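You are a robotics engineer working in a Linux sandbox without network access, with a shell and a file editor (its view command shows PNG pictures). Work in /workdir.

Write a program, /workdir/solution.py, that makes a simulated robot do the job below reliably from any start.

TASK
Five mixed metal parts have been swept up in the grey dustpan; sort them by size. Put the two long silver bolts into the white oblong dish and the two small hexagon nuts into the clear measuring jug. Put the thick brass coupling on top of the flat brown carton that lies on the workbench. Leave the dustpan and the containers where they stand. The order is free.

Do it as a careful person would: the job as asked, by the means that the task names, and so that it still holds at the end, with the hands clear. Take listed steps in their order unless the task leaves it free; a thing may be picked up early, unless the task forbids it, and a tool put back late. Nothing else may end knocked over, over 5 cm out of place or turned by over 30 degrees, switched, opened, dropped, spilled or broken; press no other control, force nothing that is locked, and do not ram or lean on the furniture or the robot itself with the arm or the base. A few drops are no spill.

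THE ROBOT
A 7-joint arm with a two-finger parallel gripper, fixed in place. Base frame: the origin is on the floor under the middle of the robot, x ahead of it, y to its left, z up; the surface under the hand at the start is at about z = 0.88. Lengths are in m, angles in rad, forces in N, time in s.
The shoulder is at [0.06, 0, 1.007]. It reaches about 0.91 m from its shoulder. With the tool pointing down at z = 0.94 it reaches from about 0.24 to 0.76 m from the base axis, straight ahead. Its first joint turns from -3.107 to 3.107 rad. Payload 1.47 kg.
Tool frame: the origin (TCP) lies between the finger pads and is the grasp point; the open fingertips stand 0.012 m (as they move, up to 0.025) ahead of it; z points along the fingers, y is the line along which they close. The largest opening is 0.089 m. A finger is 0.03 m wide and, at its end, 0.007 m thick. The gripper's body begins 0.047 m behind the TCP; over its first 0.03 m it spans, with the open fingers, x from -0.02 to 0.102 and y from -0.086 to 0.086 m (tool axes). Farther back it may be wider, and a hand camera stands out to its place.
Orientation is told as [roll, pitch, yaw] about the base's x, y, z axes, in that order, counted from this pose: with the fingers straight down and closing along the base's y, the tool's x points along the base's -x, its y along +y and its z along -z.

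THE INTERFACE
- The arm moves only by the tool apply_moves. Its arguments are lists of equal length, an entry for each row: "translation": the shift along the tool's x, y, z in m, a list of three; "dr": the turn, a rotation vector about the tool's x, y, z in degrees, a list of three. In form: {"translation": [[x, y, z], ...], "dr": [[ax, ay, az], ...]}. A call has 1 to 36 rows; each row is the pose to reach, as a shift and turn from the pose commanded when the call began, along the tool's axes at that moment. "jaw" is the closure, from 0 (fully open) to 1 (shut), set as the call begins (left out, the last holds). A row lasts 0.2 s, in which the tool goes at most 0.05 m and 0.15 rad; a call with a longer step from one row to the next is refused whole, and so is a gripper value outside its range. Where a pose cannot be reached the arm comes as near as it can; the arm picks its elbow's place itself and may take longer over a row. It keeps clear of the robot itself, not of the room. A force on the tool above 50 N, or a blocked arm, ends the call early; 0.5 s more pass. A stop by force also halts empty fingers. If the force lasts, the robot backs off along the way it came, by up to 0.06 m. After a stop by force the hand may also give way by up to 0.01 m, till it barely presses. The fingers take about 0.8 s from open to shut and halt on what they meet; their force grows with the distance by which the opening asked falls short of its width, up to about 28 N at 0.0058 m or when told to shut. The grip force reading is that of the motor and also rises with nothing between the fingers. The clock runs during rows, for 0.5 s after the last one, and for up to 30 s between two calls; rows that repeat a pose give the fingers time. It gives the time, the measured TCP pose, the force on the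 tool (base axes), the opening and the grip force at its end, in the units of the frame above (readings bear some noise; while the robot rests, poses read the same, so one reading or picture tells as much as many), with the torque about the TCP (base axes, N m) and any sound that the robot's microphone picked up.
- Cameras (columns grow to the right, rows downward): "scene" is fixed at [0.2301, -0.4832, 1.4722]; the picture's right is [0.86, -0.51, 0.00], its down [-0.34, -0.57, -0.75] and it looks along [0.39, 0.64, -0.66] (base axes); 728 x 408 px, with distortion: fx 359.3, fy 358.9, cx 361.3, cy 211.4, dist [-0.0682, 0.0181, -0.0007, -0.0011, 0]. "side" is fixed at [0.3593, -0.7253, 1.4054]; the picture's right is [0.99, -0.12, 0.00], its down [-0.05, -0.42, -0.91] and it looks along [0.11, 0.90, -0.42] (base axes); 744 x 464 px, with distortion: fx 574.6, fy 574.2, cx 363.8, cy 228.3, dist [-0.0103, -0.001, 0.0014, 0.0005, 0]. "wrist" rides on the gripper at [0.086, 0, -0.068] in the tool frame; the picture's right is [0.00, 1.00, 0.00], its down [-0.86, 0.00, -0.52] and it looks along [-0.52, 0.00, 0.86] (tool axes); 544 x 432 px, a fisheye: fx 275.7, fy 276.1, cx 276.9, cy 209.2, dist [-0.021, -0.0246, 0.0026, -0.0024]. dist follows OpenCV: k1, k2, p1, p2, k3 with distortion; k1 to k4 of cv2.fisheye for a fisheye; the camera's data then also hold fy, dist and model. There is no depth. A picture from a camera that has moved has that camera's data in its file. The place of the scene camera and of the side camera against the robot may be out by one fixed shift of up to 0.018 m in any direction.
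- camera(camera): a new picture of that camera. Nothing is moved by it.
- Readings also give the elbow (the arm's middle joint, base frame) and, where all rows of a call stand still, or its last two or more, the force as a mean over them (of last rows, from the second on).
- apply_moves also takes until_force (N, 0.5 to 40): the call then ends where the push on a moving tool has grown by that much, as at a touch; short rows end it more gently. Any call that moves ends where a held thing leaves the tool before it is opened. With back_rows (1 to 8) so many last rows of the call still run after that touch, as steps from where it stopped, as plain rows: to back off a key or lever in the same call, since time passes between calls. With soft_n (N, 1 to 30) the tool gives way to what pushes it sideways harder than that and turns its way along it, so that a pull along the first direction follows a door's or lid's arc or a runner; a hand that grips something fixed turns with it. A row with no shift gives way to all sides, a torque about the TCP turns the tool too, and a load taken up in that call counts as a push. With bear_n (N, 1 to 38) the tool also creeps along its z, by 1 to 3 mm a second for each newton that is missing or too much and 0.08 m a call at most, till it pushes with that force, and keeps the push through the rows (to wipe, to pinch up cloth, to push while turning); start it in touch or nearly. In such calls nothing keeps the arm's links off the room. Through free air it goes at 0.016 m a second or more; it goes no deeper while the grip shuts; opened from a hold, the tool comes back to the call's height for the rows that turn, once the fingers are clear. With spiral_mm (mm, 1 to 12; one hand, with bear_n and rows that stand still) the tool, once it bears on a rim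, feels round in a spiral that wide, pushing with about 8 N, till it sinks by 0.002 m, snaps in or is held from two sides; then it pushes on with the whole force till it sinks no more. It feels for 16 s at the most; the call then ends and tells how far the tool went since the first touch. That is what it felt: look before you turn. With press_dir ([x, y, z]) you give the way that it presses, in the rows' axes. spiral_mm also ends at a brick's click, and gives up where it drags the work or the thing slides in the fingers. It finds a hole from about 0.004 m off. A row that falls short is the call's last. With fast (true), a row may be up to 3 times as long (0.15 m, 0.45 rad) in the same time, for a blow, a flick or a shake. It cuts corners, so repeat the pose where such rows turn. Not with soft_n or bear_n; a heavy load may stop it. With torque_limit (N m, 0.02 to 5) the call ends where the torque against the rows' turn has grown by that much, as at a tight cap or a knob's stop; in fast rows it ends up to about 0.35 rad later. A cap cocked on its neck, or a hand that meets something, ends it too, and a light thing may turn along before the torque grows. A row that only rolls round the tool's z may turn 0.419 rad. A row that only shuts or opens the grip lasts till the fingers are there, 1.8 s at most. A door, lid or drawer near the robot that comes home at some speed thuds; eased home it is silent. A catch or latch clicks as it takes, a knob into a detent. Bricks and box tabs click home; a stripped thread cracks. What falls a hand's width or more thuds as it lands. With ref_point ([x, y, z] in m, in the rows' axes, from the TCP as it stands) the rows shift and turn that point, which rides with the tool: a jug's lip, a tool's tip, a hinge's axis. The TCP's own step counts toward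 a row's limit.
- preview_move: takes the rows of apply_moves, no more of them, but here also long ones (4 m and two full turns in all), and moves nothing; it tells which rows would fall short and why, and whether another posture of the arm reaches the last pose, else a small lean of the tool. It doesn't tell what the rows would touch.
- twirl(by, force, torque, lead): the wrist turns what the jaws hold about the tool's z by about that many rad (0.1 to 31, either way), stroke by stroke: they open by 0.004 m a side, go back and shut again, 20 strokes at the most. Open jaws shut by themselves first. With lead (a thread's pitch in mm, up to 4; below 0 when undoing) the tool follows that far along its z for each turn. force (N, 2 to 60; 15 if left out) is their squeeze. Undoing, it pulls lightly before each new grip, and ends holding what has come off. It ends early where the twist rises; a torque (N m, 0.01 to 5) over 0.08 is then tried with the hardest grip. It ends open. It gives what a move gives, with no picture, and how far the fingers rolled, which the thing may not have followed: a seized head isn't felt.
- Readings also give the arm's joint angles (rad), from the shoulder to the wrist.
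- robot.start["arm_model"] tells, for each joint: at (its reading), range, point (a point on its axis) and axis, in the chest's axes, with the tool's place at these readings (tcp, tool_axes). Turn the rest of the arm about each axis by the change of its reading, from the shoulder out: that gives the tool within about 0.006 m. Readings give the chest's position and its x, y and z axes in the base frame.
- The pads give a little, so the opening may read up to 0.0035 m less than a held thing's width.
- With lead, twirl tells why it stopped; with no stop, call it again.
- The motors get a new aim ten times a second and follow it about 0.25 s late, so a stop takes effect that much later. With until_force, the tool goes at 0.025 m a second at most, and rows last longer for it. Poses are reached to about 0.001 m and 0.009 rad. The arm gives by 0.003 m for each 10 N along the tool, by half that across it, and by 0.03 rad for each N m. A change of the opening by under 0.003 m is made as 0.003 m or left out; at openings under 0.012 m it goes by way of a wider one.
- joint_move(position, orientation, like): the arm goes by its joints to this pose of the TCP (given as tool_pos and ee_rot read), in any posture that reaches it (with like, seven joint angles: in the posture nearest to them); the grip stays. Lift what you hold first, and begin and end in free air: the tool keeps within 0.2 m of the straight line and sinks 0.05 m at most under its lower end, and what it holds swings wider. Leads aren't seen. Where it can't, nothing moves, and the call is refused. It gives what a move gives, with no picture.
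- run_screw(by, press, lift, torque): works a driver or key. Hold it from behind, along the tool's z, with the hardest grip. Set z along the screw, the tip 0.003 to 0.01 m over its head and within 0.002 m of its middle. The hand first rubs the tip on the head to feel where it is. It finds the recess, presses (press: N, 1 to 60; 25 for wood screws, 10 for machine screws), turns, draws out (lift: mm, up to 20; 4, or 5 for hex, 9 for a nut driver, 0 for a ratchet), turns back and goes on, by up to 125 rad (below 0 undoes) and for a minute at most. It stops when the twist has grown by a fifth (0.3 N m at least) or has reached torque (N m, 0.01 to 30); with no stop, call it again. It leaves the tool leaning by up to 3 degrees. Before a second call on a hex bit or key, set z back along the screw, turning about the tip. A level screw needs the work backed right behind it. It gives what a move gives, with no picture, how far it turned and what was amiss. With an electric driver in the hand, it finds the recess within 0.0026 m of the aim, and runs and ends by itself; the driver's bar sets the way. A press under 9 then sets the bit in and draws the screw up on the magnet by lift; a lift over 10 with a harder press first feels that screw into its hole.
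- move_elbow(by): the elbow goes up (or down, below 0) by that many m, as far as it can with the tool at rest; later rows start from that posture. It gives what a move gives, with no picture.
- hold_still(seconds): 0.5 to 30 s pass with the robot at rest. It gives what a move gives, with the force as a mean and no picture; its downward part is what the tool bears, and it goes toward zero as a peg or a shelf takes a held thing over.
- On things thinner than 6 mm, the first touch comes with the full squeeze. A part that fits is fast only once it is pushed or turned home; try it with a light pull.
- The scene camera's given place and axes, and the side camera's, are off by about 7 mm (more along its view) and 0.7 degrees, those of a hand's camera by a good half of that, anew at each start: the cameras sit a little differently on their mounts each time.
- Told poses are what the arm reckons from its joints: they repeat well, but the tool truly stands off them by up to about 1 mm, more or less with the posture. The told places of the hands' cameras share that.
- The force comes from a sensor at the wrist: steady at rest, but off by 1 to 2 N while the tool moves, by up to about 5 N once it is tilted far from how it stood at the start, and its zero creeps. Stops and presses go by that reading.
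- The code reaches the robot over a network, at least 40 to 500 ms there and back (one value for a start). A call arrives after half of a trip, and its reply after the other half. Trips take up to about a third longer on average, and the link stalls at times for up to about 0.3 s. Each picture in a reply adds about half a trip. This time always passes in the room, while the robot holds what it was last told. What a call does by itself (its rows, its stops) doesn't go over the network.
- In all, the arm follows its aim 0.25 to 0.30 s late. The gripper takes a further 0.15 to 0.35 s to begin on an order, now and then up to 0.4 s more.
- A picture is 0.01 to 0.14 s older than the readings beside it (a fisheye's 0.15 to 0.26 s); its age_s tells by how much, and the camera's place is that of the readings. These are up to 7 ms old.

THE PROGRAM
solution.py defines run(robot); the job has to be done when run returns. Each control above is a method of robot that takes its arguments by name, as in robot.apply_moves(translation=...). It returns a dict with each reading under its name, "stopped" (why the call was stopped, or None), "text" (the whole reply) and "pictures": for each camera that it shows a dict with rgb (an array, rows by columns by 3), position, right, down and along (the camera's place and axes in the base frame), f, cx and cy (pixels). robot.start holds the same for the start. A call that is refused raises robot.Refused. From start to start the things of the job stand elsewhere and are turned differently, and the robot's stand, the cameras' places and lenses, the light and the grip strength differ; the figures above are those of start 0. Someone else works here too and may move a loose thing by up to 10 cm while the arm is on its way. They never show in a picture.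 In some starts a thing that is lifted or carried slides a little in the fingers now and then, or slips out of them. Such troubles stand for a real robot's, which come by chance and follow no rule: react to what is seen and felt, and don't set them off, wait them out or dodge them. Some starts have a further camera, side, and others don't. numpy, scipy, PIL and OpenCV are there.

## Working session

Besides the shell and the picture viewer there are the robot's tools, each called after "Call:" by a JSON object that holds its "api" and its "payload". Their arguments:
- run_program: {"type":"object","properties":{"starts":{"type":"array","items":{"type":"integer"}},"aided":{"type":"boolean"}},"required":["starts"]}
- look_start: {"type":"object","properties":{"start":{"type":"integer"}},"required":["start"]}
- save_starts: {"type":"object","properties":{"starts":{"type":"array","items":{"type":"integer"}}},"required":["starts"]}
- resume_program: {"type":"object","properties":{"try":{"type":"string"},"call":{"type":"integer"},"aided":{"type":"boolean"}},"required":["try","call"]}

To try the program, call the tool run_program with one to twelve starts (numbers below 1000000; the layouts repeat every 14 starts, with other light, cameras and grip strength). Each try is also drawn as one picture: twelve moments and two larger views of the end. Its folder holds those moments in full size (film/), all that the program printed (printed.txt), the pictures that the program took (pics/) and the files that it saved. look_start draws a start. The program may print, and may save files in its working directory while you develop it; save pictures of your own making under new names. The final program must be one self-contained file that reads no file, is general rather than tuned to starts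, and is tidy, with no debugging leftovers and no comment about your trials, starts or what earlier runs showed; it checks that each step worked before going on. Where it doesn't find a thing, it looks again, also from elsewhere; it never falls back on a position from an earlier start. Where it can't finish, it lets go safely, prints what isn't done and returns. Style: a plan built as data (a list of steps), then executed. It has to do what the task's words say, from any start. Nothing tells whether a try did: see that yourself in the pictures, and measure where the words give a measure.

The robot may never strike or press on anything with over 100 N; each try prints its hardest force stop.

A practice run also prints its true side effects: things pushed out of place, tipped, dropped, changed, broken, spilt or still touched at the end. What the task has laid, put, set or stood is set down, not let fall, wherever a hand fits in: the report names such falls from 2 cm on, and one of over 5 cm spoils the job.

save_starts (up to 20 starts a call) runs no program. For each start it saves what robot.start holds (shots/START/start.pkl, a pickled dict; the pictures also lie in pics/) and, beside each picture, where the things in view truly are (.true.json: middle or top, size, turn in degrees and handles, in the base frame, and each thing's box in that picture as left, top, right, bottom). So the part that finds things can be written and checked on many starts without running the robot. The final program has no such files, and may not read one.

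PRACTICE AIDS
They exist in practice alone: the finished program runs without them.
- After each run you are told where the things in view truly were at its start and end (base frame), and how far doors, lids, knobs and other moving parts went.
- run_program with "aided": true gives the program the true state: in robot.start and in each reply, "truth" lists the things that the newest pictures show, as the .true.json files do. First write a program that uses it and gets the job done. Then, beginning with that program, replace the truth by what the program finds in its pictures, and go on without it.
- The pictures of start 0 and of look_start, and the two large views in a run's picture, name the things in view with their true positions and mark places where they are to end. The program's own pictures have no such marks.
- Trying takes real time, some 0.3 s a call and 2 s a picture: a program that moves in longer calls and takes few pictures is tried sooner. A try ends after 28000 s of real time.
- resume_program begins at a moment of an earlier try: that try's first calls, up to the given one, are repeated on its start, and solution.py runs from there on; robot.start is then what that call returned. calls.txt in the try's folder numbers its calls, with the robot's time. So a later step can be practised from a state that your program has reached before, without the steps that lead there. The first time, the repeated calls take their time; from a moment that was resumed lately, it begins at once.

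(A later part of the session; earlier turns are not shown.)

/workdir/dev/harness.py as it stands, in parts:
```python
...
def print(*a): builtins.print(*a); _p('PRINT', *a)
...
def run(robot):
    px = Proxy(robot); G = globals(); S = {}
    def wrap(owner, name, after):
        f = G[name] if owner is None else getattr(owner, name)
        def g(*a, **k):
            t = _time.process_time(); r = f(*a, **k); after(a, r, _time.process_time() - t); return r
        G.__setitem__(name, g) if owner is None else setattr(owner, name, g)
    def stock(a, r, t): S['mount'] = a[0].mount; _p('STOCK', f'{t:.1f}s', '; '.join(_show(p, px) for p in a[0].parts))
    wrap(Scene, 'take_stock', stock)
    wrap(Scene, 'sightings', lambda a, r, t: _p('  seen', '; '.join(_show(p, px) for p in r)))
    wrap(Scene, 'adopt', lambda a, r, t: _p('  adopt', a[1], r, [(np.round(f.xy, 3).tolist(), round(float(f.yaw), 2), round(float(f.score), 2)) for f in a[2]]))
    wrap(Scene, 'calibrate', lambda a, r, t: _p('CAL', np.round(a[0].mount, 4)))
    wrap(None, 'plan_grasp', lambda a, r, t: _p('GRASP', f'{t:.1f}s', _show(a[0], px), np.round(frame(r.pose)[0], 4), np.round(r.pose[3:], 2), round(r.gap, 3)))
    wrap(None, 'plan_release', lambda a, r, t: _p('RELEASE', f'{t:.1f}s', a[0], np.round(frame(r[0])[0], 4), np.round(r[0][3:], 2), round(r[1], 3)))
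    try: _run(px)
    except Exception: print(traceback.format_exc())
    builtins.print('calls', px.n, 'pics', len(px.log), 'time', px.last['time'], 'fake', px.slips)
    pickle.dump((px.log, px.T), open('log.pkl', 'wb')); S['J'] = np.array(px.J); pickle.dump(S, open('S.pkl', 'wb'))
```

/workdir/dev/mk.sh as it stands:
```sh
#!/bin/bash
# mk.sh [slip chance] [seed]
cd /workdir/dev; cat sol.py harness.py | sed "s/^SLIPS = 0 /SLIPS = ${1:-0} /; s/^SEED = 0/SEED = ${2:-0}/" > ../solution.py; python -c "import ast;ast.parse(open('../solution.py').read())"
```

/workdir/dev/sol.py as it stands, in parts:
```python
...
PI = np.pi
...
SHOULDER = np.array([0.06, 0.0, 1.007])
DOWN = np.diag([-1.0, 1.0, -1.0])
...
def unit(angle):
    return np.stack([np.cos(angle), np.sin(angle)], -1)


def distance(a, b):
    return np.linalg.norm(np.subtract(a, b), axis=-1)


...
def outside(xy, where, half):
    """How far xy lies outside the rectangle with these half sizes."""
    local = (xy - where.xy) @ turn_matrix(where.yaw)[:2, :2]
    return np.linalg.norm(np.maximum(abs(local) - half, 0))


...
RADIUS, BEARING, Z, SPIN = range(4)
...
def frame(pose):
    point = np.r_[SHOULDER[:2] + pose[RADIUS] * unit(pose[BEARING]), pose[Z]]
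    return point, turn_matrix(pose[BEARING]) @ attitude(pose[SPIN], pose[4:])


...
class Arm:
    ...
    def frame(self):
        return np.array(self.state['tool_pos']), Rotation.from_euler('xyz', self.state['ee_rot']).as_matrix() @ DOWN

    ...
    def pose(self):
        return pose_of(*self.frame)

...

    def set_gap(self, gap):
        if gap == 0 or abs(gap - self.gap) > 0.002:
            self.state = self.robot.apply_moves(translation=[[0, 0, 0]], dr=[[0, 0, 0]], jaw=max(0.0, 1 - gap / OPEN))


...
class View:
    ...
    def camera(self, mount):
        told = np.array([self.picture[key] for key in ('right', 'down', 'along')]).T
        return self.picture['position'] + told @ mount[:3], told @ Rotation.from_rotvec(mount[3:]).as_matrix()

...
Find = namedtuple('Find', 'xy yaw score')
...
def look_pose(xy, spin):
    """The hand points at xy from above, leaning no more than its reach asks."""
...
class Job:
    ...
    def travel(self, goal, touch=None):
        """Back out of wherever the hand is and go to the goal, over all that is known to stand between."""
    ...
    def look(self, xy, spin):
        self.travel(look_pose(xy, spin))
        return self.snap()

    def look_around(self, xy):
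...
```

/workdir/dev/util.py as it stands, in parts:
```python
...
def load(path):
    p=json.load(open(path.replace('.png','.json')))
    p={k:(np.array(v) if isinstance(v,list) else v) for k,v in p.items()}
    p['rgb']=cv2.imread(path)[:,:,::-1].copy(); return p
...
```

Call:
{"api": "run_program", "payload": {"starts": [1,2,3,4], "aided": true}}

```text
start 1: the program ran to its end; ended at 334 s after 103 calls; force stops 0; side effects: none; picture: runs/010_start1/film.png
truly, at the start (base frame, m): bolt middle [0.48, 0.031, 0.892], turned -90.0 degrees; soaking dish middle [0.753, -0.074, 0.922], turned -70.0 degrees; bolt middle [0.36, 0.031, 0.892], turned -90.0 degrees; nut middle [0.44, -0.019, 0.888], turned -90.0 degrees; measuring jug middle [0.486, -0.256, 0.952], turned -7.0 degrees; nut middle [0.41, 0.051, 0.888], turned -90.0 degrees; brass coupling middle [0.39, -0.019, 0.898], turned -90.0 degrees; water panel carton middle [0.551, 0.441, 0.905], turned 0.0 degrees; tuck tongue middle [0.385, 0.441, 0.927], turned to -0.0 degrees (shut 0.0, open 95.0); carton flap middle [0.377, 0.441, 0.904], turned to -0.0 degrees (shut 0.0, open 170.0); dustpan middle [0.42, 0.069, 0.912], turned -90.0 degrees
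truly, at the end (base frame, m): bolt middle [0.742, -0.004, 0.893], turned -160.0 degrees; soaking dish middle [0.753, -0.074, 0.922], turned -70.0 degrees; bolt middle [0.764, -0.069, 0.893], turned -161.0 degrees; nut middle [0.472, -0.252, 0.888], turned -97.0 degrees; measuring jug middle [0.486, -0.256, 0.952], turned -7.0 degrees; nut middle [0.471, -0.27, 0.892], turned 170.0 degrees; brass coupling middle [0.468, 0.379, 0.944], turned 0.0 degrees; water panel carton middle [0.551, 0.441, 0.905], turned 0.0 degrees; dustpan middle [0.42, 0.069, 0.912], turned -90.0 degrees; hose clip middle [0.32, -0.219, 0.886], turned -90.0 degrees
truly, parts that move: tuck tongue turns from 0 (shut) to 95 (open) degrees: -0 at the start, -0 to -0 on the way, -0 at the end; carton flap turns from 0 (shut) to 170 (open) degrees: -0 at the start, -0 to -0 on the way, -0 at the end; humidity dial turns from 0 (shut) to 270 (open) degrees: 0 at the start, 0 to 0 on the way, 0 at the end; power switch turns from 0 (shut) to 70 (open) degrees: 0 at the start, 0 to 0 on the way, 0 at the end; blower switch turns from 0 (shut) to 70 (open) degrees: 0 at the start, 0 to 0 on the way, 0 at the end; water valve lever turns from 0 (shut) to 90 (open) degrees: 0 at the start, 0 to 0 on the way, 0 at the end
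all five parts are sorted
calls 103 pics 27 time 334.2 fake 0

start 2: the program ran to its end; ended at 333 s after 126 calls; force stops 0; side effects: none; picture: runs/010_start2/film.png
truly, at the start (base frame, m): bolt middle [0.48, 0.154, 0.892], turned -90.0 degrees; soaking dish middle [0.622, -0.075, 0.922], turned 0.0 degrees; bolt middle [0.36, 0.154, 0.892], turned -90.0 degrees; nut middle [0.44, 0.104, 0.888], turned -90.0 degrees; measuring jug middle [0.329, -0.308, 0.952], turned -166.0 degrees; nut middle [0.41, 0.174, 0.888], turned -90.0 degrees; brass coupling middle [0.39, 0.104, 0.898], turned -90.0 degrees; water panel carton middle [0.551, 0.564, 0.905], turned 0.0 degrees; hose clip middle [0.32, -0.096, 0.886], turned -90.0 degrees
truly, at the end (base frame, m): bolt middle [0.545, -0.059, 0.893], turned -90.0 degrees; soaking dish middle [0.622, -0.075, 0.922], turned 0.0 degrees; bolt middle [0.624, -0.06, 0.893], turned -91.0 degrees; nut middle [0.373, -0.3, 0.888], turned -85.0 degrees; measuring jug middle [0.329, -0.308, 0.952], turned -166.0 degrees; nut middle [0.342, -0.304, 0.888], turned 180.0 degrees; brass coupling middle [0.457, 0.511, 0.944], turned -91.0 degrees; water panel carton middle [0.551, 0.564, 0.905], turned 0.0 degrees; dustpan middle [0.423, 0.192, 0.912], turned -88.0 degrees; hose clip middle [0.32, -0.096, 0.886], turned -90.0 degrees
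truly, parts that move: humidity dial turns from 0 (shut) to 270 (open) degrees: 0 at the start, 0 to 0 on the way, 0 at the end; power switch turns from 0 (shut) to 70 (open) degrees: 0 at the start, 0 to 0 on the way, 0 at the end; blower switch turns from 0 (shut) to 70 (open) degrees: 0 at the start, 0 to 0 on the way, 0 at the end; water valve lever turns from 0 (shut) to 90 (open) degrees: 0 at the start, 0 to 0 on the way, 0 at the end; tuck tongue turns from 0 (shut) to 95 (open) degrees: -0 at the start, -0 to -0 on the way, -0 at the end; carton flap turns from 0 (shut) to 170 (open) degrees: -0 at the start, -0 to -0 on the way, -0 at the end
bolt: the fingers did not close on the bolt
bolt: the part slipped from the fingers
all five parts are sorted
calls 126 pics 32 time 333.2 fake 0

start 3: the program ran to its end; ended at 294 s after 98 calls; force stops 0; side effects: none; picture: runs/010_start3/film.png
truly, at the start (base frame, m): bolt middle [0.247, 0.487, 0.892], turned -45.0 degrees; soaking dish middle [0.504, 0.517, 0.922], turned -23.0 degrees; bolt middle [0.162, 0.402, 0.892], turned -45.0 degrees; nut middle [0.254, 0.424, 0.888], turned -45.0 degrees; measuring jug middle [0.433, 0.102, 0.952], turned -116.0 degrees; nut middle [0.183, 0.452, 0.888], turned -45.0 degrees; brass coupling middle [0.218, 0.388, 0.898], turned -45.0 degrees; water panel carton middle [0.007, 0.827, 0.905], turned 45.0 degrees; dustpan middle [0.178, 0.472, 0.912], turned -45.0 degrees; tuck tongue middle [-0.11, 0.71, 0.927], turned to -0.0 degrees (shut 0.0, open 95.0); carton flap middle [-0.116, 0.704, 0.904], turned to -0.0 degrees (shut 0.0, open 170.0)
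truly, at the end (base frame, m): bolt middle [0.488, 0.537, 0.893], turned -112.0 degrees; soaking dish middle [0.504, 0.517, 0.922], turned -23.0 degrees; bolt middle [0.446, 0.554, 0.893], turned -112.0 degrees; nut middle [0.438, 0.115, 0.888], turned -132.0 degrees; measuring jug middle [0.433, 0.102, 0.952], turned -116.0 degrees; nut middle [0.439, 0.112, 0.896], turned -107.0 degrees; brass coupling middle [-0.018, 0.718, 0.943], turned -46.0 degrees; water panel carton middle [0.007, 0.827, 0.905], turned 45.0 degrees; dustpan middle [0.177, 0.472, 0.912], turned -45.0 degrees; hose clip middle [0.31, 0.197, 0.886], turned -45.0 degrees
truly, parts that move: tuck tongue turns from 0 (shut) to 95 (open) degrees: -0 at the start, -0 to -0 on the way, -0 at the end; carton flap turns from 0 (shut) to 170 (open) degrees: -0 at the start, -0 to -0 on the way, -0 at the end; power switch turns from 0 (shut) to 70 (open) degrees: 0 at the start, 0 to 0 on the way, 0 at the end; blower switch turns from 0 (shut) to 70 (open) degrees: 0 at the start, 0 to 0 on the way, 0 at the end; water valve lever turns from 0 (shut) to 90 (open) degrees: 0 at the start, 0 to 0 on the way, 0 at the end; humidity dial turns from 0 (shut) to 270 (open) degrees: 0 at the start, 0 to 0 on the way, 0 at the end
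all five parts are sorted
calls 98 pics 24 time 293.9 fake 0

start 4: the program ran to its end; ended at 294 s after 103 calls; force stops 0; side effects: none; picture: runs/010_start4/film.png
truly, at the start (base frame, m): bolt middle [0.48, -0.013, 0.892], turned -90.0 degrees; soaking dish middle [0.76, -0.115, 0.922], turned 40.0 degrees; bolt middle [0.36, -0.013, 0.892], turned -90.0 degrees; nut middle [0.44, -0.063, 0.888], turned -90.0 degrees; measuring jug middle [0.365, -0.39, 0.952], turned 92.0 degrees; nut middle [0.41, 0.007, 0.888], turned -90.0 degrees; brass coupling middle [0.39, -0.063, 0.898], turned -90.0 degrees; water panel carton middle [0.551, 0.397, 0.905], turned 0.0 degrees; tuck tongue middle [0.385, 0.397, 0.927], turned to -0.0 degrees (shut 0.0, open 95.0); carton flap middle [0.377, 0.397, 0.904], turned to -0.0 degrees (shut 0.0, open 170.0); dustpan middle [0.42, 0.025, 0.912], turned -90.0 degrees
truly, at the end (base frame, m): bolt middle [0.713, -0.164, 0.893], turned -52.0 degrees; soaking dish middle [0.76, -0.115, 0.922], turned 40.0 degrees; bolt middle [0.763, -0.121, 0.893], turned 129.0 degrees; nut middle [0.371, -0.403, 0.896], turned -168.0 degrees; measuring jug middle [0.365, -0.39, 0.952], turned 92.0 degrees; nut middle [0.369, -0.404, 0.888], turned -88.0 degrees; brass coupling middle [0.482, 0.333, 0.944], turned 1.0 degrees; water panel carton middle [0.551, 0.397, 0.905], turned 0.0 degrees; dustpan middle [0.421, 0.025, 0.912], turned -90.0 degrees; hose clip middle [0.32, -0.263, 0.886], turned -90.0 degrees; power switch middle [0.664, -0.395, 1.126], turned to 0.0 degrees (shut 0.0, open 70.0); humidity dial middle [0.665, -0.435, 1.228], turned to 0.0 degrees (shut 0.0, open 270.0)
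truly, parts that move: tuck tongue turns from 0 (shut) to 95 (open) degrees: -0 at the start, -0 to -0 on the way, -0 at the end; carton flap turns from 0 (shut) to 170 (open) degrees: -0 at the start, -0 to -0 on the way, -0 at the end; humidity dial turns from 0 (shut) to 270 (open) degrees: 0 at the start, 0 to 0 on the way, 0 at the end; power switch turns from 0 (shut) to 70 (open) degrees: 0 at the start, 0 to 0 on the way, 0 at the end; blower switch turns from 0 (shut) to 70 (open) degrees: 0 at the start, 0 to 0 on the way, 0 at the end; water valve lever turns from 0 (shut) to 90 (open) degrees: 0 at the start, 0 to 0 on the way, 0 at the end; humidifier door turns from 0 (shut) to 112 (open) degrees: 0.1 at the start, 0.1 to 0.1 on the way, 0.1 at the end
all five parts are sorted
calls 103 pics 27 time 294.1 fake 0
```

```bash
cd /workdir/dev; cat > rep.py <<'E'
import sys,glob,pickle,numpy as np,re
np.set_printoptions(precision=2,suppress=True,linewidth=200)
for run in sorted(glob.glob(f'../runs/{sys.argv[1]}_*'),key=lambda r:int(r.split('start')[1])):
    J=pickle.load(open(run+'/S.pkl','rb'))['J']
    L=open(run+'/log.txt').read().split('\n')
    print(run[8:],'j3',J[:,2].min().round(2),J[:,2].max().round(2),'j2',J[:,1].min().round(2),J[:,1].max().round(2),'j5',abs(J[:,4]).max().round(2),'j7',abs(J[:,6]).max().round(2),'elbow zmin',J[:,9].min().round(2),
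      'cpu',max([float(x) for l in L for x in re.findall(r'^[A-Z]+ ([\d.]+)s',l)]), 'inspects',sum(l.startswith('STOCK') for l in L))
    n=0
    for l in L:
        if l[:1].isdigit(): n=l.split()[0]
        if l.startswith(('PRINT','FAKE')) and 'all five' not in l or 'stopped' in l and 'changed by' not in l and 'left the' not in l: print('   ',n,l[:150])
E
python rep.py 010; python - <<'E'
import pickle,numpy as np
np.set_printoptions(precision=2,suppress=True,linewidth=200)
print(pickle.load(open('/workdir/runs/010_start2/S.pkl','rb'))['J'][::4])
E
```

```text
010_start1 j3 -0.19 1.03 j2 -0.63 0.75 j5 0.42 j7 1.7 elbow zmin 1.19 cpu 6.1 inspects 3
010_start2 j3 -1.04 0.03 j2 -0.54 0.59 j5 0.41 j7 1.92 elbow zmin 1.22 cpu 5.8 inspects 4
    36 PRINT bolt: the fingers did not close on the bolt
    50 PRINT bolt: the part slipped from the fingers
010_start3 j3 -0.1 0.79 j2 -0.41 0.83 j5 0.51 j7 1.61 elbow zmin 1.17 cpu 5.5 inspects 2
010_start4 j3 0.0 1.62 j2 -1.32 0.9 j5 0.98 j7 2.22 elbow zmin 1.12 cpu 7.7 inspects 3
[[ -0.6   -0.41  -0.01   1.67  -0.01   1.36   0.     0.     0.04   1.3    1.  ]
 [  0.7   -0.35  -0.28   1.96  -0.09   1.51   0.09   0.03  -0.04   1.3    9.  ]
 [  0.84  -0.5   -0.45   2.34  -0.22   1.27  -1.01   0.01  -0.09   1.29  16.  ]
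 [  1.07   0.55  -0.28   1.11   0.15   1.44  -0.74   0.17   0.17   1.23  20.  ]
 [  1.11   0.59  -0.29   1.29   0.17   1.22  -0.74   0.16   0.18   1.22  25.  ]
 [  0.84  -0.12  -0.46   2.04  -0.05   1.21  -1.2    0.09  -0.01   1.3   30.  ]
 [  0.81  -0.01  -0.46   2.22   0.     0.93  -1.24   0.11   0.02   1.3   35.  ]
 [  0.67  -0.1   -0.29   1.74  -0.04   1.5    1.6    0.08   0.     1.3   41.  ]
 [  0.77  -0.14  -0.52   2.28  -0.08   0.98   0.27   0.08  -0.02   1.3   47.  ]
 [  0.65  -0.1   -0.51   1.73  -0.05   1.5    1.61   0.09  -0.01   1.3   51.  ]
 [  0.81  -0.17  -0.59   2.06  -0.1    1.22  -1.1    0.08  -0.02   1.3   58.  ]
 [  0.79  -0.05  -0.61   2.25  -0.04   0.93  -1.17   0.1   -0.     1.3   63.  ]
 [  0.65   0.17  -0.81   2.06   0.15   0.97  -1.81   0.15   0.02   1.29  68.  ]
 [  0.55   0.13  -0.84   1.53   0.09   1.53  -1.77   0.14   0.     1.29  73.  ]
 [  0.86  -0.44  -0.37   2.53  -0.18   1.03  -1.07   0.02  -0.07   1.29  78.  ]
 [  0.48   0.4   -0.75   1.43   0.27   1.42  -1.86   0.21   0.04   1.26  83.  ]
 [  0.5    0.47  -0.72   1.71   0.34   1.1   -1.91   0.22   0.05   1.25  87.  ]
 [  0.75  -0.28  -0.43   2.18  -0.12   1.23   0.11   0.05  -0.04   1.3   93.  ]
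 [  0.13  -0.32  -0.8    1.89  -0.23   1.49   0.82   0.01  -0.05   1.3   97.  ]
 [  0.15  -0.33  -0.87   2.17  -0.27   1.21   0.72   0.01  -0.05   1.29 102.  ]
 [  1.01  -0.32  -0.48   2.2   -0.16   1.23  -0.7    0.06  -0.05   1.3  108.  ]
 [  0.41  -0.46  -0.97   1.89  -0.38   1.53  -0.74  -0.02  -0.08   1.28 112.  ]
 [  0.38  -0.45  -1.04   2.16  -0.41   1.24  -0.63  -0.02  -0.08   1.28 117.  ]
 [  0.53  -0.31  -0.15   1.94  -0.05   1.51   1.61   0.03  -0.03   1.3  124.  ]]
```

```bash
cd /workdir/runs/010_start2; sed 's/ J \[.*//' log.txt | awk '/^30 /,/^68 /' | grep -v "look_around\|adopt" | cut -c1-230
```

```text
30 apply travel<aim<pick 13 {} [0.4765, 0.1556, 1.0087] [4.38 0.   0.01]  [0.1, -0.5, 0.2] 0.0317 83.8
31 PIC 9 snap<aim<pick
  seen bolt@pan[0.479 0.155] y1.60 s0.88 e1
GRASP 0.0s bolt@pan[0.479 0.155] y1.60 s0.88 e1 [0.4786 0.1546 0.91  ] [4.39 0.   0.  ] 0.032
32 apply travel<pick<execute 4 {} [0.479, 0.1548, 1.0103] [ 4.39 -0.01 -0.  ]  [0.0, -0.4, 0.3] 0.0317 85.7
33 apply pick<execute 16 {'until_force': 5} [0.4792, 0.1547, 0.9348] [4.39 0.   0.  ]  [-0.2, -0.1, -0.1] 0.0317 89.5
34 apply pick<execute 9 {'until_force': 3} [0.4784, 0.1548, 0.9104] [4.38 0.   0.  ]  [0.1, -0.5, 0.1] 0.0317 92.0
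35 apply pick<execute 1 {'jaw': 1.0} [0.4786, 0.1548, 0.9106] [ 4.38 -0.    0.  ]  [-0.2, -0.3, 0.1] 0.0 93.4
36 apply pick<execute 1 {'jaw': 0.64} [0.4785, 0.1548, 0.9105] [ 4.38 -0.    0.  ]  [-0.1, -0.4, 0.1] 0.032 94.8
PRINT bolt: the fingers did not close on the bolt
  seen nut@pan[0.408 0.175] y0.00 s0.97 e2; nut@pan[0.438 0.106] y0.00 s0.95 e2; bolt@pan[0.468 0.095] y1.52 s0.91 e2; bolt@pan[0.36  0.156] y1.68 s0.78 e2
  seen nut@pan[0.41  0.175] y0.00 s0.95 e1; nut@pan[0.44  0.105] y0.00 s0.95 e1; bolt@pan[0.468 0.095] y1.60 s0.84 e2; bolt@pan[0.36  0.155] y1.68 s0.70 e1
  seen nut@pan[0.408 0.174] y0.00 s0.96 e2; nut@pan[0.438 0.105] y0.00 s0.96 e2; bolt@pan[0.468 0.097] y1.60 s0.92 e4; bolt@pan[0.358 0.157] y1.68 s0.85 e3
STOCK 4.8s coupling@carton[0.458 0.51 ] y1.60 s0.70 e1; nut@pan[0.409 0.174] y0.00 s0.97 e1; nut@pan[0.439 0.105] y0.00 s0.96 e2; bolt@pan[0.468 0.095] y1.60 s0.92 e3; bolt@pan[0.359 0.156] y1.68 s0.85 e2
GRASP 0.1s bolt@pan[0.468 0.095] y1.60 s0.92 e3 [0.4685 0.0955 0.9051] [2.94 0.   0.  ] 0.082
43 apply aim<pick<execute 1 {'jaw': 0.08} [0.4786, 0.1551, 1.1105] [ 1.57  0.   -0.  ]  [0.3, -0.2, -0.2] 0.0819 111.9
44 apply travel<aim<pick 14 {} [0.4677, 0.0958, 1.0047] [ 2.94 -0.    0.  ]  [0.3, -0.3, -0.1] 0.0819 115.4
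45 PIC 13 snap<aim<pick
  seen nut@pan[0.439 0.104] y0.00 s0.95 e1; bolt@pan[0.47  0.096] y1.60 s0.73 e4
GRASP 0.1s bolt@pan[0.47  0.096] y1.60 s0.73 e4 [0.4695 0.0965 0.9051] [2.94 0.   0.  ] 0.082
46 apply travel<pick<execute 4 {} [0.47, 0.0956, 1.0049] [ 2.94 -0.    0.  ]  [0.3, -0.3, 0.3] 0.0819 117.4
47 apply pick<execute 15 {'until_force': 5} [0.4699, 0.0967, 0.9306] [2.94 0.   0.  ]  [-0.3, -0.7, 0.4] 0.0819 121.0
48 apply pick<execute 9 {'until_force': 3} [0.4691, 0.0964, 0.9052] [ 2.94  0.   -0.01]  [-0.2, -0.3, 0.2] 0.0819 123.4
49 apply pick<execute 1 {'jaw': 1.0} [0.4703, 0.0958, 0.908] [ 2.94  0.   -0.01]  [-0.3, -2.8, 5.9] 0.0573 125.4
RELEASE 3.4s dish [ 0.573  -0.0831  0.9068] [1.74 0.   0.  ] 0.0
50 apply travel<set_down<execute 20 {} [0.5087, 0.05, 0.9897] [ 2.57 -0.   -0.  ] stopped in row 9: the held thing left the tool; the commande [0.0, -0.9, -0.4] 0.0 131.4
PRINT bolt: the part slipped from the fingers
  seen nut@pan[0.44  0.108] y0.00 s0.95 e1; nut@pan[0.41  0.176] y0.00 s0.94 e2; bolt@pan[0.49  0.079] y1.44 s0.88 e4; nutE@pan[0.539 0.04 ] y0.00 s0.80 e119
  seen nut@pan[0.41  0.177] y0.00 s0.94 e1; nut@pan[0.44  0.108] y0.00 s0.92 e1; bolt@pan[0.489 0.076] y1.44 s0.78 e2
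  seen nut@pan[0.44  0.108] y0.00 s0.96 e1; nut@pan[0.41  0.177] y0.00 s0.96 e1; bolt@pan[0.49  0.077] y1.36 s0.89 e2
STOCK 5.8s coupling@carton[0.458 0.51 ] y1.60 s0.70 e1; nut@pan[0.44  0.108] y0.00 s0.96 e1; nut@pan[0.41  0.177] y0.00 s0.96 e1; bolt@pan[0.489 0.077] y1.36 s0.89 e2; bolt@pan[0.359 0.156] y1.68 s0.85 e1
GRASP 0.0s bolt@pan[0.489 0.077] y1.36 s0.89 e2 [0.4894 0.0773 0.91  ] [4.32 0.   0.  ] 0.032
57 apply aim<pick<execute 1 {'jaw': 0.64} [0.509, 0.0497, 1.11] [ 4.71 -0.    0.  ]  [-0.3, -0.3, -0.1] 0.032 149.8
58 apply travel<aim<pick 7 {} [0.489, 0.0769, 1.0098] [ 4.33 -0.   -0.01]  [0.2, -0.5, 0.0] 0.032 151.9
59 PIC 17 snap<aim<pick
  seen nut@pan[0.44  0.108] y0.00 s0.97 e1; bolt@pan[0.49  0.075] y1.36 s0.91 e0
GRASP 0.0s bolt@pan[0.49  0.075] y1.36 s0.91 e0 [0.4904 0.0753 0.91  ] [4.33 0.   0.  ] 0.032
60 apply travel<pick<execute 4 {} [0.4909, 0.0752, 1.0098] [4.33 0.   0.  ]  [-0.1, -0.5, -0.3] 0.032 153.8
61 apply pick<execute 15 {'until_force': 5} [0.4901, 0.0761, 0.9352] [4.32 0.   0.  ]  [-0.1, -0.5, 0.0] 0.032 157.5
62 apply pick<execute 9 {'until_force': 3} [0.49, 0.0752, 0.9113] [ 4.33 -0.    0.  ]  [0.2, -0.6, 1.9] 0.032 159.9
63 apply pick<execute 1 {'jaw': 1.0} [0.49, 0.0753, 0.9116] [ 4.33 -0.    0.  ]  [-0.7, -0.6, 3.1] 0.0096 161.6
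RELEASE 2.0s dish [ 0.5502 -0.0586  0.9101] [4.84 0.   0.  ] 0.0
64 apply travel<set_down<execute 14 {} [0.5503, -0.0591, 1.0388] [4.84 0.   0.  ]  [0.0, -0.2, 0.1] 0.0096 167.0
65 PIC 18 snap<set_down<execute
RELEASE 1.7s dish [ 0.5457 -0.0586  0.9101] [4.84 0.   0.  ] 0.0
66 apply travel<set_down<execute 4 {} [0.5458, -0.058, 1.0393] [ 4.84 -0.    0.  ]  [0.2, -0.3, -0.4] 0.0096 170.4
67 apply lower<set_down<execute 20 {'until_force': 4} [0.5455, -0.0588, 0.9407] [4.85 0.   0.  ]  [-0.1, -0.5, -0.8] 0.0096 175.0
68 apply lower<set_down<execute 29 {'until_force': 2.5} [0.5457, -0.0593, 0.9119] [4.84 0.   0.  ] stopped in row 21: the force on the tool changed by as much  [-0.2, -0.9, 0.2] 0.0096 179.9
```

```bash
cd /workdir/dev && cat > ed.py <<'E'
def edit(*pairs,f='/workdir/dev/sol.py'):
    s=open(f).read()
    for a,b in zip(pairs[::2],pairs[1::2]):
        assert s.count(a)==1,(s.count(a),a)
        s=s.replace(a,b)
    open(f,'w').write(s)
E
python - <<'E'
from ed import edit
edit('''    def set_gap(self, gap):''','''    def raise_elbow(self):
        """The elbow wanders to one side as the hand turns; bring it back up, away from the bench."""
        if abs((self.state['elbow'][:2] - SHOULDER[:2]) @ unit(self.pose[BEARING] + PI / 2)) > 0.1:
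            self.state = self.robot.move_elbow(by=0.2)

    def set_gap(self, gap):''',
'''        self.travel(look_pose(xy, spin))
''','''        self.travel(look_pose(xy, spin))
        self.arm.raise_elbow()
''')
edit('''    builtins.print('calls',''','''    if px.truth is not None:
        A = {}
        for b in (-.7, .2, 1.1):
            p, a = frame(np.array([.42, b, 1.3, PI, .52, 0]))
            robot.joint_move(position=p.tolist(), orientation=Rotation.from_matrix(a @ DOWN).as_euler('xyz').tolist(), like=[b, -.4, 0, 1.7, 0, 1.4, 0])
            A.update({(t['name'], tuple(np.round(t['centre'], 2))): t for t in robot.camera(camera='wrist')['truth']})
        A = list(A.values()); ok = 0
        for k, g, half in ('bolt', 'soaking dish', (.15, .055)), ('nut', 'measuring jug', None), ('brass coupling', 'water panel carton', (.166, .125)):
            c = [t for t in A if t['name'] == g][0]; w = Find(np.array(c['centre'][:2]), np.radians(c['yaw']), 1)
            for t in A:
                if t['name'] == k:
                    good = distance(t['centre'][:2], w.xy - .015 * unit(w.yaw)) < .046 if half is None else outside(np.array(t['centre'][:2]), w, half) == 0
                    ok += bool(good)
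                    if not good: print('WRONG', k, t['centre'])
        print('JUDGE', 'ok' if ok == 5 else f'FAIL {ok}')
    builtins.print('calls',''',f='harness.py')
edit("'all five' not in l","'all five' not in l and 'JUDGE ok' not in l",f='rep.py')
E
./mk.sh 0.4
```

```text
(no output)
```

Call:
{"api": "run_program", "payload": {"starts": [5,6,7,8,9,10,11,12,13], "aided": true}}

```text
start 5: the program ran to its end; ended at 1171 s after 363 calls; force stops 0; side effects: pipe coupling doesn't lie flat; picture: runs/011_start5/film.png
truly, at the start (base frame, m): bolt middle [0.58, 0.12, 0.892], turned -90.0 degrees; soaking dish middle [0.755, 0.143, 0.922], turned 96.0 degrees; bolt middle [0.46, 0.12, 0.892], turned -90.0 degrees; nut middle [0.54, 0.07, 0.888], turned -90.0 degrees; measuring jug middle [0.489, -0.312, 0.952], turned -11.0 degrees; nut middle [0.51, 0.14, 0.888], turned -90.0 degrees; brass coupling middle [0.49, 0.07, 0.898], turned -90.0 degrees; water panel carton middle [0.651, 0.53, 0.905], turned 0.0 degrees
truly, at the end (base frame, m): bolt middle [0.762, 0.12, 0.89], turned -72.0 degrees; soaking dish middle [0.755, 0.143, 0.922], turned 96.0 degrees; bolt middle [0.762, 0.19, 0.893], turned -175.0 degrees; nut middle [0.481, -0.297, 0.888], turned 94.0 degrees; measuring jug middle [0.489, -0.312, 0.952], turned -11.0 degrees; nut middle [0.506, -0.285, 0.888], turned 71.0 degrees; brass coupling middle [0.579, 0.128, 0.91], turned 90.0 degrees; water panel carton middle [0.651, 0.53, 0.905], turned 0.0 degrees
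truly, parts that move: humidity dial turns from 0 (shut) to 270 (open) degrees: 0 at the start, 0 to 0 on the way, 0 at the end; power switch turns from 0 (shut) to 70 (open) degrees: 0 at the start, 0 to 0 on the way, 0 at the end; blower switch turns from 0 (shut) to 70 (open) degrees: 0 at the start, 0 to 0 on the way, 0 at the end; water valve lever turns from 0 (shut) to 90 (open) degrees: 0 at the start, 0 to 0 on the way, 0 at the end; tuck tongue turns from 0 (shut) to 95 (open) degrees: -0 at the start, -0 to -0 on the way, -0 at the end; carton flap turns from 0 (shut) to 170 (open) degrees: -0 at the start, -0 to -0 on the way, -0 at the end
coupling: the part slipped from the fingers
no coupling is to be found
bolt: the part slipped from the fingers
nut: the nut is no longer where it was
nut: the part slipped from the fingers
nut: the part slipped from the fingers
no coupling is to be found
NOT DONE: coupling to the carton
WRONG brass coupling [0.579, 0.128, 0.91]
JUDGE FAIL 4
calls 357 pics 143 time 1161.2 fake 2

start 6: the program ran to its end; ended at 513 s after 181 calls; force stops 0; side effects: none; picture: runs/011_start6/film.png
truly, at the start (base frame, m): bolt middle [0.242, 0.437, 0.892], turned -45.0 degrees; soaking dish middle [0.632, 0.486, 0.922], turned -142.0 degrees; bolt middle [0.157, 0.352, 0.892], turned -45.0 degrees; nut middle [0.249, 0.373, 0.888], turned -45.0 degrees; measuring jug middle [0.507, -0.024, 0.952], turned 97.0 degrees; nut middle [0.178, 0.402, 0.888], turned -45.0 degrees; brass coupling middle [0.213, 0.338, 0.898], turned -45.0 degrees; water panel carton middle [0.002, 0.777, 0.905], turned 45.0 degrees; hose clip middle [0.305, 0.147, 0.886], turned -45.0 degrees; dustpan middle [0.173, 0.421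, 0.912], turned -45.0 degrees; power switch middle [0.714, 0.226, 1.126], turned to 0.0 degrees (shut 0.0, open 70.0); humidity dial middle [0.742, 0.198, 1.228], turned to 0.0 degrees (shut 0.0, open 270.0)
truly, at the end (base frame, m): bolt middle [0.582, 0.433, 0.89], turned 132.0 degrees; soaking dish middle [0.632, 0.486, 0.922], turned -142.0 degrees; bolt middle [0.608, 0.483, 0.89], turned -56.0 degrees; nut middle [0.508, -0.038, 0.896], turned -131.0 degrees; measuring jug middle [0.507, -0.024, 0.952], turned 97.0 degrees; nut middle [0.506, -0.041, 0.888], turned -177.0 degrees; brass coupling middle [-0.026, 0.664, 0.943], turned 134.0 degrees; water panel carton middle [0.002, 0.777, 0.905], turned 45.0 degrees; dustpan middle [0.172, 0.421, 0.912], turned -45.0 degrees
truly, parts that move: power switch turns from 0 (shut) to 70 (open) degrees: 0 at the start, 0 to 0 on the way, 0 at the end; humidity dial turns from 0 (shut) to 270 (open) degrees: 0 at the start, 0 to 0 on the way, 0 at the end; blower switch turns from 0 (shut) to 70 (open) degrees: 0 at the start, 0 to 0 on the way, 0 at the end; water valve lever turns from 0 (shut) to 90 (open) degrees: 0 at the start, 0 to 0 on the way, 0 at the end; carton flap turns from 0 (shut) to 170 (open) degrees: -0 at the start, -0 to -0 on the way, -0 at the end; tuck tongue turns from 0 (shut) to 95 (open) degrees: -0 at the start, -0 to -0 on the way, -0 at the end; humidifier door turns from 0 (shut) to 112 (open) degrees: 0.1 at the start, 0.1 to 0.1 on the way, 0.1 at the end
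coupling: the part slipped from the fingers
bolt: the part slipped from the fingers
bolt: the part slipped from the fingers
bolt: the part slipped from the fingers
bolt: the part slipped from the fingers
all five parts are sorted
JUDGE ok
calls 175 pics 44 time 504.6 fake 3

start 7: the program ran to its end; ended at 401 s after 154 calls; force stops 0; side effects: none; picture: runs/011_start7/film.png
truly, at the start (base frame, m): bolt middle [0.53, 0.119, 0.892], turned -90.0 degrees; soaking dish middle [0.692, -0.024, 0.922], turned -88.0 degrees; bolt middle [0.41, 0.119, 0.892], turned -90.0 degrees; nut middle [0.49, 0.069, 0.888], turned -90.0 degrees; measuring jug middle [0.473, -0.435, 0.952], turned -71.0 degrees; nut middle [0.46, 0.139, 0.888], turned -90.0 degrees; brass coupling middle [0.44, 0.069, 0.898], turned -90.0 degrees; water panel carton middle [0.601, 0.529, 0.905], turned 0.0 degrees; hose clip middle [0.37, -0.131, 0.886], turned -90.0 degrees; dustpan middle [0.47, 0.157, 0.912], turned -90.0 degrees
truly, at the end (base frame, m): bolt middle [0.705, 0.033, 0.893], turned -180.0 degrees; soaking dish middle [0.692, -0.024, 0.922], turned -88.0 degrees; bolt middle [0.708, -0.033, 0.893], turned 180.0 degrees; nut middle [0.503, -0.415, 0.888], turned -16.0 degrees; measuring jug middle [0.473, -0.435, 0.952], turned -71.0 degrees; nut middle [0.465, -0.422, 0.888], turned 26.0 degrees; brass coupling middle [0.514, 0.473, 0.944], turned -92.0 degrees; water panel carton middle [0.601, 0.529, 0.905], turned 0.0 degrees; tuck tongue middle [0.435, 0.529, 0.927], turned to -0.0 degrees (shut 0.0, open 95.0)
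truly, parts that move: humidity dial turns from 0 (shut) to 270 (open) degrees: 0 at the start, 0 to 0 on the way, 0 at the end; power switch turns from 0 (shut) to 70 (open) degrees: 0 at the start, 0 to 0 on the way, 0 at the end; tuck tongue turns from 0 (shut) to 95 (open) degrees: -0 at the start, -0 to -0 on the way, -0 at the end; carton flap turns from 0 (shut) to 170 (open) degrees: -0 at the start, -0 to -0 on the way, -0 at the end; water valve lever turns from 0 (shut) to 90 (open) degrees: 0 at the start, 0 to 0 on the way, 0 at the end; blower switch turns from 0 (shut) to 70 (open) degrees: 0 at the start, 0 to 0 on the way, 0 at the end; humidifier door turns from 0 (shut) to 112 (open) degrees: 0.1 at the start, 0.1 to 0.1 on the way, 0.1 at the end
nut: the part slipped from the fingers
nut: the part slipped from the fingers
nut: the fingers did not close on the nut
all five parts are sorted
JUDGE ok
calls 148 pics 36 time 391.0 fake 2

start 8: the program ran to its end; ended at 551 s after 184 calls; force stops 0; side effects: none; picture: runs/011_start8/film.png
truly, at the start (base frame, m): bolt middle [0.43, -0.046, 0.892], turned -90.0 degrees; soaking dish middle [0.734, -0.113, 0.922], turned -96.0 degrees; bolt middle [0.31, -0.046, 0.892], turned -90.0 degrees; nut middle [0.39, -0.096, 0.888], turned -90.0 degrees; measuring jug middle [0.438, -0.485, 0.952], turned -13.0 degrees; nut middle [0.36, -0.026, 0.888], turned -90.0 degrees; brass coupling middle [0.34, -0.096, 0.898], turned -90.0 degrees; water panel carton middle [0.501, 0.364, 0.905], turned 0.0 degrees; humidity dial middle [0.615, -0.435, 1.228], turned to 0.0 degrees (shut 0.0, open 270.0); power switch middle [0.614, -0.395, 1.126], turned to 0.0 degrees (shut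 0.0, open 70.0); hose clip middle [0.27, -0.296, 0.886], turned -90.0 degrees; dustpan middle [0.372, -0.009, 0.912], turned -90.0 degrees; blower switch middle [0.614, -0.475, 1.126], turned to 0.0 degrees (shut 0.0, open 70.0); water valve lever middle [0.506, -0.425, 0.945], turned to 0.0 degrees (shut 0.0, open 90.0)
truly, at the end (base frame, m): bolt middle [0.745, -0.111, 0.892], turned -2.0 degrees; soaking dish middle [0.734, -0.113, 0.922], turned -96.0 degrees; bolt middle [0.751, -0.071, 0.892], turned -2.0 degrees; nut middle [0.422, -0.485, 0.888], turned 24.0 degrees; measuring jug middle [0.438, -0.485, 0.952], turned -13.0 degrees; nut middle [0.423, -0.466, 0.892], turned -143.0 degrees; brass coupling middle [0.417, 0.301, 0.944], turned 1.0 degrees; water panel carton middle [0.501, 0.364, 0.905], turned 0.0 degrees; tuck tongue middle [0.335, 0.364, 0.927], turned to -0.0 degrees (shut 0.0, open 95.0); carton flap middle [0.327, 0.364, 0.904], turned to -0.0 degrees (shut 0.0, open 170.0)
truly, parts that move: humidity dial turns from 0 (shut) to 270 (open) degrees: 0 at the start, 0 to 0 on the way, 0 at the end; power switch turns from 0 (shut) to 70 (open) degrees: 0 at the start, 0 to 0 on the way, 0 at the end; blower switch turns from 0 (shut) to 70 (open) degrees: 0 at the start, 0 to 0 on the way, 0 at the end; water valve lever turns from 0 (shut) to 90 (open) degrees: 0 at the start, 0 to 0 on the way, 0 at the end; tuck tongue turns from 0 (shut) to 95 (open) degrees: -0 at the start, -0 to -0 on the way, -0 at the end; carton flap turns from 0 (shut) to 170 (open) degrees: -0 at the start, -0 to -0 on the way, -0 at the end; humidifier door turns from 0 (shut) to 112 (open) degrees: 0.1 at the start, 0.1 to 0.1 on the way, 0.1 at the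 end
bolt: the fingers did not close on the bolt
bolt: the part slipped from the fingers
bolt: the part slipped from the fingers
nut: the part slipped from the fingers
nut: the part slipped from the fingers
all five parts are sorted
JUDGE ok
calls 178 pics 47 time 541.5 fake 3

start 9: the program ran to its end; ended at 601 s after 235 calls; force stops 0; side effects: none; picture: runs/011_start9/film.png
truly, at the start (base frame, m): bolt middle [0.48, -0.029, 0.892], turned -90.0 degrees; soaking dish middle [0.666, -0.084, 0.922], turned 101.0 degrees; bolt middle [0.36, -0.029, 0.892], turned -90.0 degrees; nut middle [0.44, -0.079, 0.888], turned -90.0 degrees; measuring jug middle [0.463, -0.368, 0.952], turned 36.0 degrees; nut middle [0.41, -0.009, 0.888], turned -90.0 degrees; brass coupling middle [0.39, -0.079, 0.898], turned -90.0 degrees; water panel carton middle [0.551, 0.381, 0.905], turned 0.0 degrees; dustpan middle [0.42, 0.009, 0.912], turned -90.0 degrees
truly, at the end (base frame, m): bolt middle [0.672, -0.076, 0.893], turned 9.0 degrees; soaking dish middle [0.666, -0.084, 0.922], turned 101.0 degrees; bolt middle [0.661, -0.013, 0.893], turned 9.0 degrees; nut middle [0.45, -0.381, 0.896], turned 58.0 degrees; measuring jug middle [0.463, -0.368, 0.952], turned 36.0 degrees; nut middle [0.455, -0.377, 0.888], turned -156.0 degrees; brass coupling middle [0.462, 0.322, 0.944], turned -1.0 degrees; water panel carton middle [0.551, 0.381, 0.905], turned 0.0 degrees; carton flap middle [0.377, 0.381, 0.904], turned to -0.0 degrees (shut 0.0, open 170.0)
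truly, parts that move: humidity dial turns from 0 (shut) to 270 (open) degrees: 0 at the start, 0 to 0 on the way, 0 at the end; power switch turns from 0 (shut) to 70 (open) degrees: 0 at the start, 0 to 0 on the way, 0 at the end; blower switch turns from 0 (shut) to 70 (open) degrees: 0 at the start, 0 to 0 on the way, 0 at the end; water valve lever turns from 0 (shut) to 90 (open) degrees: 0 at the start, 0 to 0 on the way, 0 at the end; carton flap turns from 0 (shut) to 170 (open) degrees: -0 at the start, -0 to -0 on the way, -0 at the end; tuck tongue turns from 0 (shut) to 95 (open) degrees: -0 at the start, -0 to -0 on the way, -0 at the end; humidifier door turns from 0 (shut) to 112 (open) degrees: 0.1 at the start, 0.1 to 0.1 on the way, 0.1 at the end
coupling: the part slipped from the fingers
coupling: the part slipped from the fingers
coupling: the fingers met something beside the coupling
bolt: the part slipped from the fingers
nut: the part slipped from the fingers
nut: the fingers did not close on the nut
nut: the part slipped from the fingers
nut: the fingers did not close on the nut
all five parts are sorted
JUDGE ok
calls 229 pics 62 time 594.9 fake 3

start 10: the program ran to its end; ended at 350 s after 130 calls; force stops 0; side effects: none; picture: runs/011_start10/film.png
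truly, at the start (base frame, m): bolt middle [0.48, -0.034, 0.892], turned -90.0 degrees; soaking dish middle [0.722, -0.177, 0.922], turned 87.0 degrees; bolt middle [0.36, -0.034, 0.892], turned -90.0 degrees; nut middle [0.44, -0.084, 0.888], turned -90.0 degrees; measuring jug middle [0.509, -0.3, 0.952], turned -174.0 degrees; nut middle [0.41, -0.014, 0.888], turned -90.0 degrees; brass coupling middle [0.39, -0.084, 0.898], turned -90.0 degrees; water panel carton middle [0.551, 0.376, 0.905], turned 0.0 degrees
truly, at the end (base frame, m): bolt middle [0.725, -0.146, 0.89], turned -8.0 degrees; soaking dish middle [0.723, -0.177, 0.922], turned 87.0 degrees; bolt middle [0.741, -0.104, 0.893], turned -6.0 degrees; nut middle [0.52, -0.302, 0.888], turned -70.0 degrees; measuring jug middle [0.509, -0.3, 0.952], turned -174.0 degrees; nut middle [0.515, -0.301, 0.896], turned -125.0 degrees; brass coupling middle [0.526, 0.373, 0.944], turned 90.0 degrees; water panel carton middle [0.551, 0.376, 0.905], turned 0.0 degrees; carton flap middle [0.377, 0.376, 0.904], turned to -0.0 degrees (shut 0.0, open 170.0)
truly, parts that move: carton flap turns from 0 (shut) to 170 (open) degrees: -0 at the start, -0 to -0 on the way, -0 at the end; humidity dial turns from 0 (shut) to 270 (open) degrees: 0 at the start, 0 to 0 on the way, 0 at the end; power switch turns from 0 (shut) to 70 (open) degrees: 0 at the start, 0 to 0 on the way, 0 at the end; blower switch turns from 0 (shut) to 70 (open) degrees: 0 at the start, 0 to 0 on the way, 0 at the end; water valve lever turns from 0 (shut) to 90 (open) degrees: 0 at the start, 0 to 0 on the way, 0 at the end; tuck tongue turns from 0 (shut) to 95 (open) degrees: -0 at the start, -0 to -0 on the way, -0 at the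 end
bolt: the part slipped from the fingers
all five parts are sorted
JUDGE ok
calls 124 pics 32 time 342.1 fake 1

start 11: the program ran to its end; ended at 429 s after 153 calls; force stops 0; side effects: none; picture: runs/011_start11/film.png
truly, at the start (base frame, m): bolt middle [0.438, 0.07, 0.892], turned -90.0 degrees; soaking dish middle [0.68, 0.166, 0.922], turned 19.0 degrees; bolt middle [0.318, 0.07, 0.892], turned -90.0 degrees; nut middle [0.398, 0.02, 0.888], turned -90.0 degrees; measuring jug middle [0.513, -0.167, 0.952], turned 7.0 degrees; nut middle [0.368, 0.09, 0.888], turned -90.0 degrees; brass coupling middle [0.348, 0.02, 0.898], turned -90.0 degrees; water panel carton middle [0.509, 0.48, 0.905], turned 0.0 degrees; hose clip middle [0.278, -0.18, 0.886], turned -90.0 degrees; dustpan middle [0.378, 0.108, 0.912], turned -90.0 degrees; power switch middle [0.664, -0.445, 1.126], turned to 0.0 degrees (shut 0.0, open 70.0); humidity dial middle [0.665, -0.485, 1.228], turned to 0.0 degrees (shut 0.0, open 270.0); water valve lever middle [0.556, -0.475, 0.945], turned to 0.0 degrees (shut 0.0, open 90.0)
truly, at the end (base frame, m): bolt middle [0.612, 0.155, 0.893], turned -73.0 degrees; soaking dish middle [0.68, 0.166, 0.922], turned 19.0 degrees; bolt middle [0.696, 0.186, 0.89], turned -169.0 degrees; nut middle [0.499, -0.168, 0.888], turned -82.0 degrees; measuring jug middle [0.514, -0.167, 0.952], turned 7.0 degrees; nut middle [0.53, -0.147, 0.888], turned -64.0 degrees; brass coupling middle [0.42, 0.425, 0.944], turned -91.0 degrees; water panel carton middle [0.509, 0.48, 0.905], turned 0.0 degrees; tuck tongue middle [0.343, 0.48, 0.927], turned to -0.0 degrees (shut 0.0, open 95.0); carton flap middle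 [0.335, 0.48, 0.904], turned to -0.0 degrees (shut 0.0, open 170.0)
truly, parts that move: power switch turns from 0 (shut) to 70 (open) degrees: 0 at the start, 0 to 0 on the way, 0 at the end; humidity dial turns from 0 (shut) to 270 (open) degrees: 0 at the start, 0 to 0 on the way, 0 at the end; water valve lever turns from 0 (shut) to 90 (open) degrees: 0 at the start, 0 to 0 on the way, 0 at the end; blower switch turns from 0 (shut) to 70 (open) degrees: 0 at the start, 0 to 0 on the way, 0 at the end; tuck tongue turns from 0 (shut) to 95 (open) degrees: -0 at the start, -0 to -0 on the way, -0 at the end; carton flap turns from 0 (shut) to 170 (open) degrees: -0 at the start, -0 to -0 on the way, -0 at the end
coupling: the part slipped from the fingers
bolt: the part slipped from the fingers
bolt: the part slipped from the fingers
all five parts are sorted
JUDGE ok
calls 147 pics 36 time 422.7 fake 3

start 12: the program ran to its end; ended at 418 s after 163 calls; force stops 0; side effects: none; picture: runs/011_start12/film.png
truly, at the start (base frame, m): bolt middle [0.475, 0.12, 0.892], turned -90.0 degrees; soaking dish middle [0.734, -0.097, 0.922], turned -8.0 degrees; bolt middle [0.355, 0.12, 0.892], turned -90.0 degrees; nut middle [0.435, 0.07, 0.888], turned -90.0 degrees; measuring jug middle [0.48, -0.125, 0.952], turned 80.0 degrees; nut middle [0.405, 0.14, 0.888], turned -90.0 degrees; brass coupling middle [0.385, 0.07, 0.898], turned -90.0 degrees; water panel carton middle [0.546, 0.53, 0.905], turned 0.0 degrees; dustpan middle [0.415, 0.158, 0.912], turned -90.0 degrees
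truly, at the end (base frame, m): bolt middle [0.715, -0.082, 0.893], turned -99.0 degrees; soaking dish middle [0.734, -0.097, 0.922], turned -8.0 degrees; bolt middle [0.664, -0.074, 0.893], turned -99.0 degrees; nut middle [0.474, -0.138, 0.888], turned -127.0 degrees; measuring jug middle [0.48, -0.125, 0.952], turned 80.0 degrees; nut middle [0.476, -0.138, 0.896], turned -160.0 degrees; brass coupling middle [0.452, 0.477, 0.944], turned -93.0 degrees; water panel carton middle [0.546, 0.53, 0.905], turned 0.0 degrees; carton flap middle [0.372, 0.53, 0.904], turned to -0.0 degrees (shut 0.0, open 170.0)
truly, parts that move: humidity dial turns from 0 (shut) to 270 (open) degrees: 0 at the start, 0 to 0 on the way, 0 at the end; power switch turns from 0 (shut) to 70 (open) degrees: 0 at the start, 0 to 0 on the way, 0 at the end; blower switch turns from 0 (shut) to 70 (open) degrees: 0 at the start, 0 to 0 on the way, 0 at the end; water valve lever turns from 0 (shut) to 90 (open) degrees: 0 at the start, 0 to 0 on the way, 0 at the end; carton flap turns from 0 (shut) to 170 (open) degrees: -0 at the start, -0 to -0 on the way, -0 at the end
coupling: the part slipped from the fingers
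coupling: the fingers met something beside the coupling
coupling: the hand finds no room around the coupling
nut: the part slipped from the fingers
all five parts are sorted
JUDGE ok
calls 157 pics 43 time 410.8 fake 2

start 13: the program ran to its end; ended at 457 s after 152 calls; force stops 0; side effects: none; picture: runs/011_start13/film.png
truly, at the start (base frame, m): bolt middle [0.613, 0.12, 0.892], turned -90.0 degrees; soaking dish middle [0.81, 0.131, 0.922], turned -101.0 degrees; bolt middle [0.493, 0.12, 0.892], turned -90.0 degrees; nut middle [0.573, 0.07, 0.888], turned -90.0 degrees; measuring jug middle [0.427, -0.301, 0.952], turned 162.0 degrees; nut middle [0.543, 0.14, 0.888], turned -90.0 degrees; brass coupling middle [0.523, 0.07, 0.898], turned -90.0 degrees; water panel carton middle [0.684, 0.53, 0.905], turned 0.0 degrees; dustpan middle [0.553, 0.158, 0.912], turned -90.0 degrees
truly, at the end (base frame, m): bolt middle [0.792, 0.057, 0.892], turned 166.0 degrees; soaking dish middle [0.81, 0.131, 0.922], turned -101.0 degrees; bolt middle [0.815, 0.108, 0.89], turned 167.0 degrees; nut middle [0.441, -0.305, 0.888], turned -94.0 degrees; measuring jug middle [0.427, -0.301, 0.952], turned 162.0 degrees; nut middle [0.425, -0.28, 0.888], turned -24.0 degrees; brass coupling middle [0.594, 0.477, 0.944], turned -92.0 degrees; water panel carton middle [0.684, 0.53, 0.905], turned 0.0 degrees
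truly, parts that move: humidity dial turns from 0 (shut) to 270 (open) degrees: 0 at the start, 0 to 0 on the way, 0 at the end; power switch turns from 0 (shut) to 70 (open) degrees: 0 at the start, 0 to 0 on the way, 0 at the end; blower switch turns from 0 (shut) to 70 (open) degrees: 0 at the start, 0 to 0 on the way, 0 at the end; water valve lever turns from 0 (shut) to 90 (open) degrees: 0 at the start, 0 to 0 on the way, 0 at the end; carton flap turns from 0 (shut) to 170 (open) degrees: -0 at the start, -0 to -0 on the way, -0 at the end
bolt: the part slipped from the fingers
bolt: the part slipped from the fingers
nut: the part slipped from the fingers
all five parts are sorted
JUDGE ok
calls 146 pics 36 time 449.9 fake 3
```

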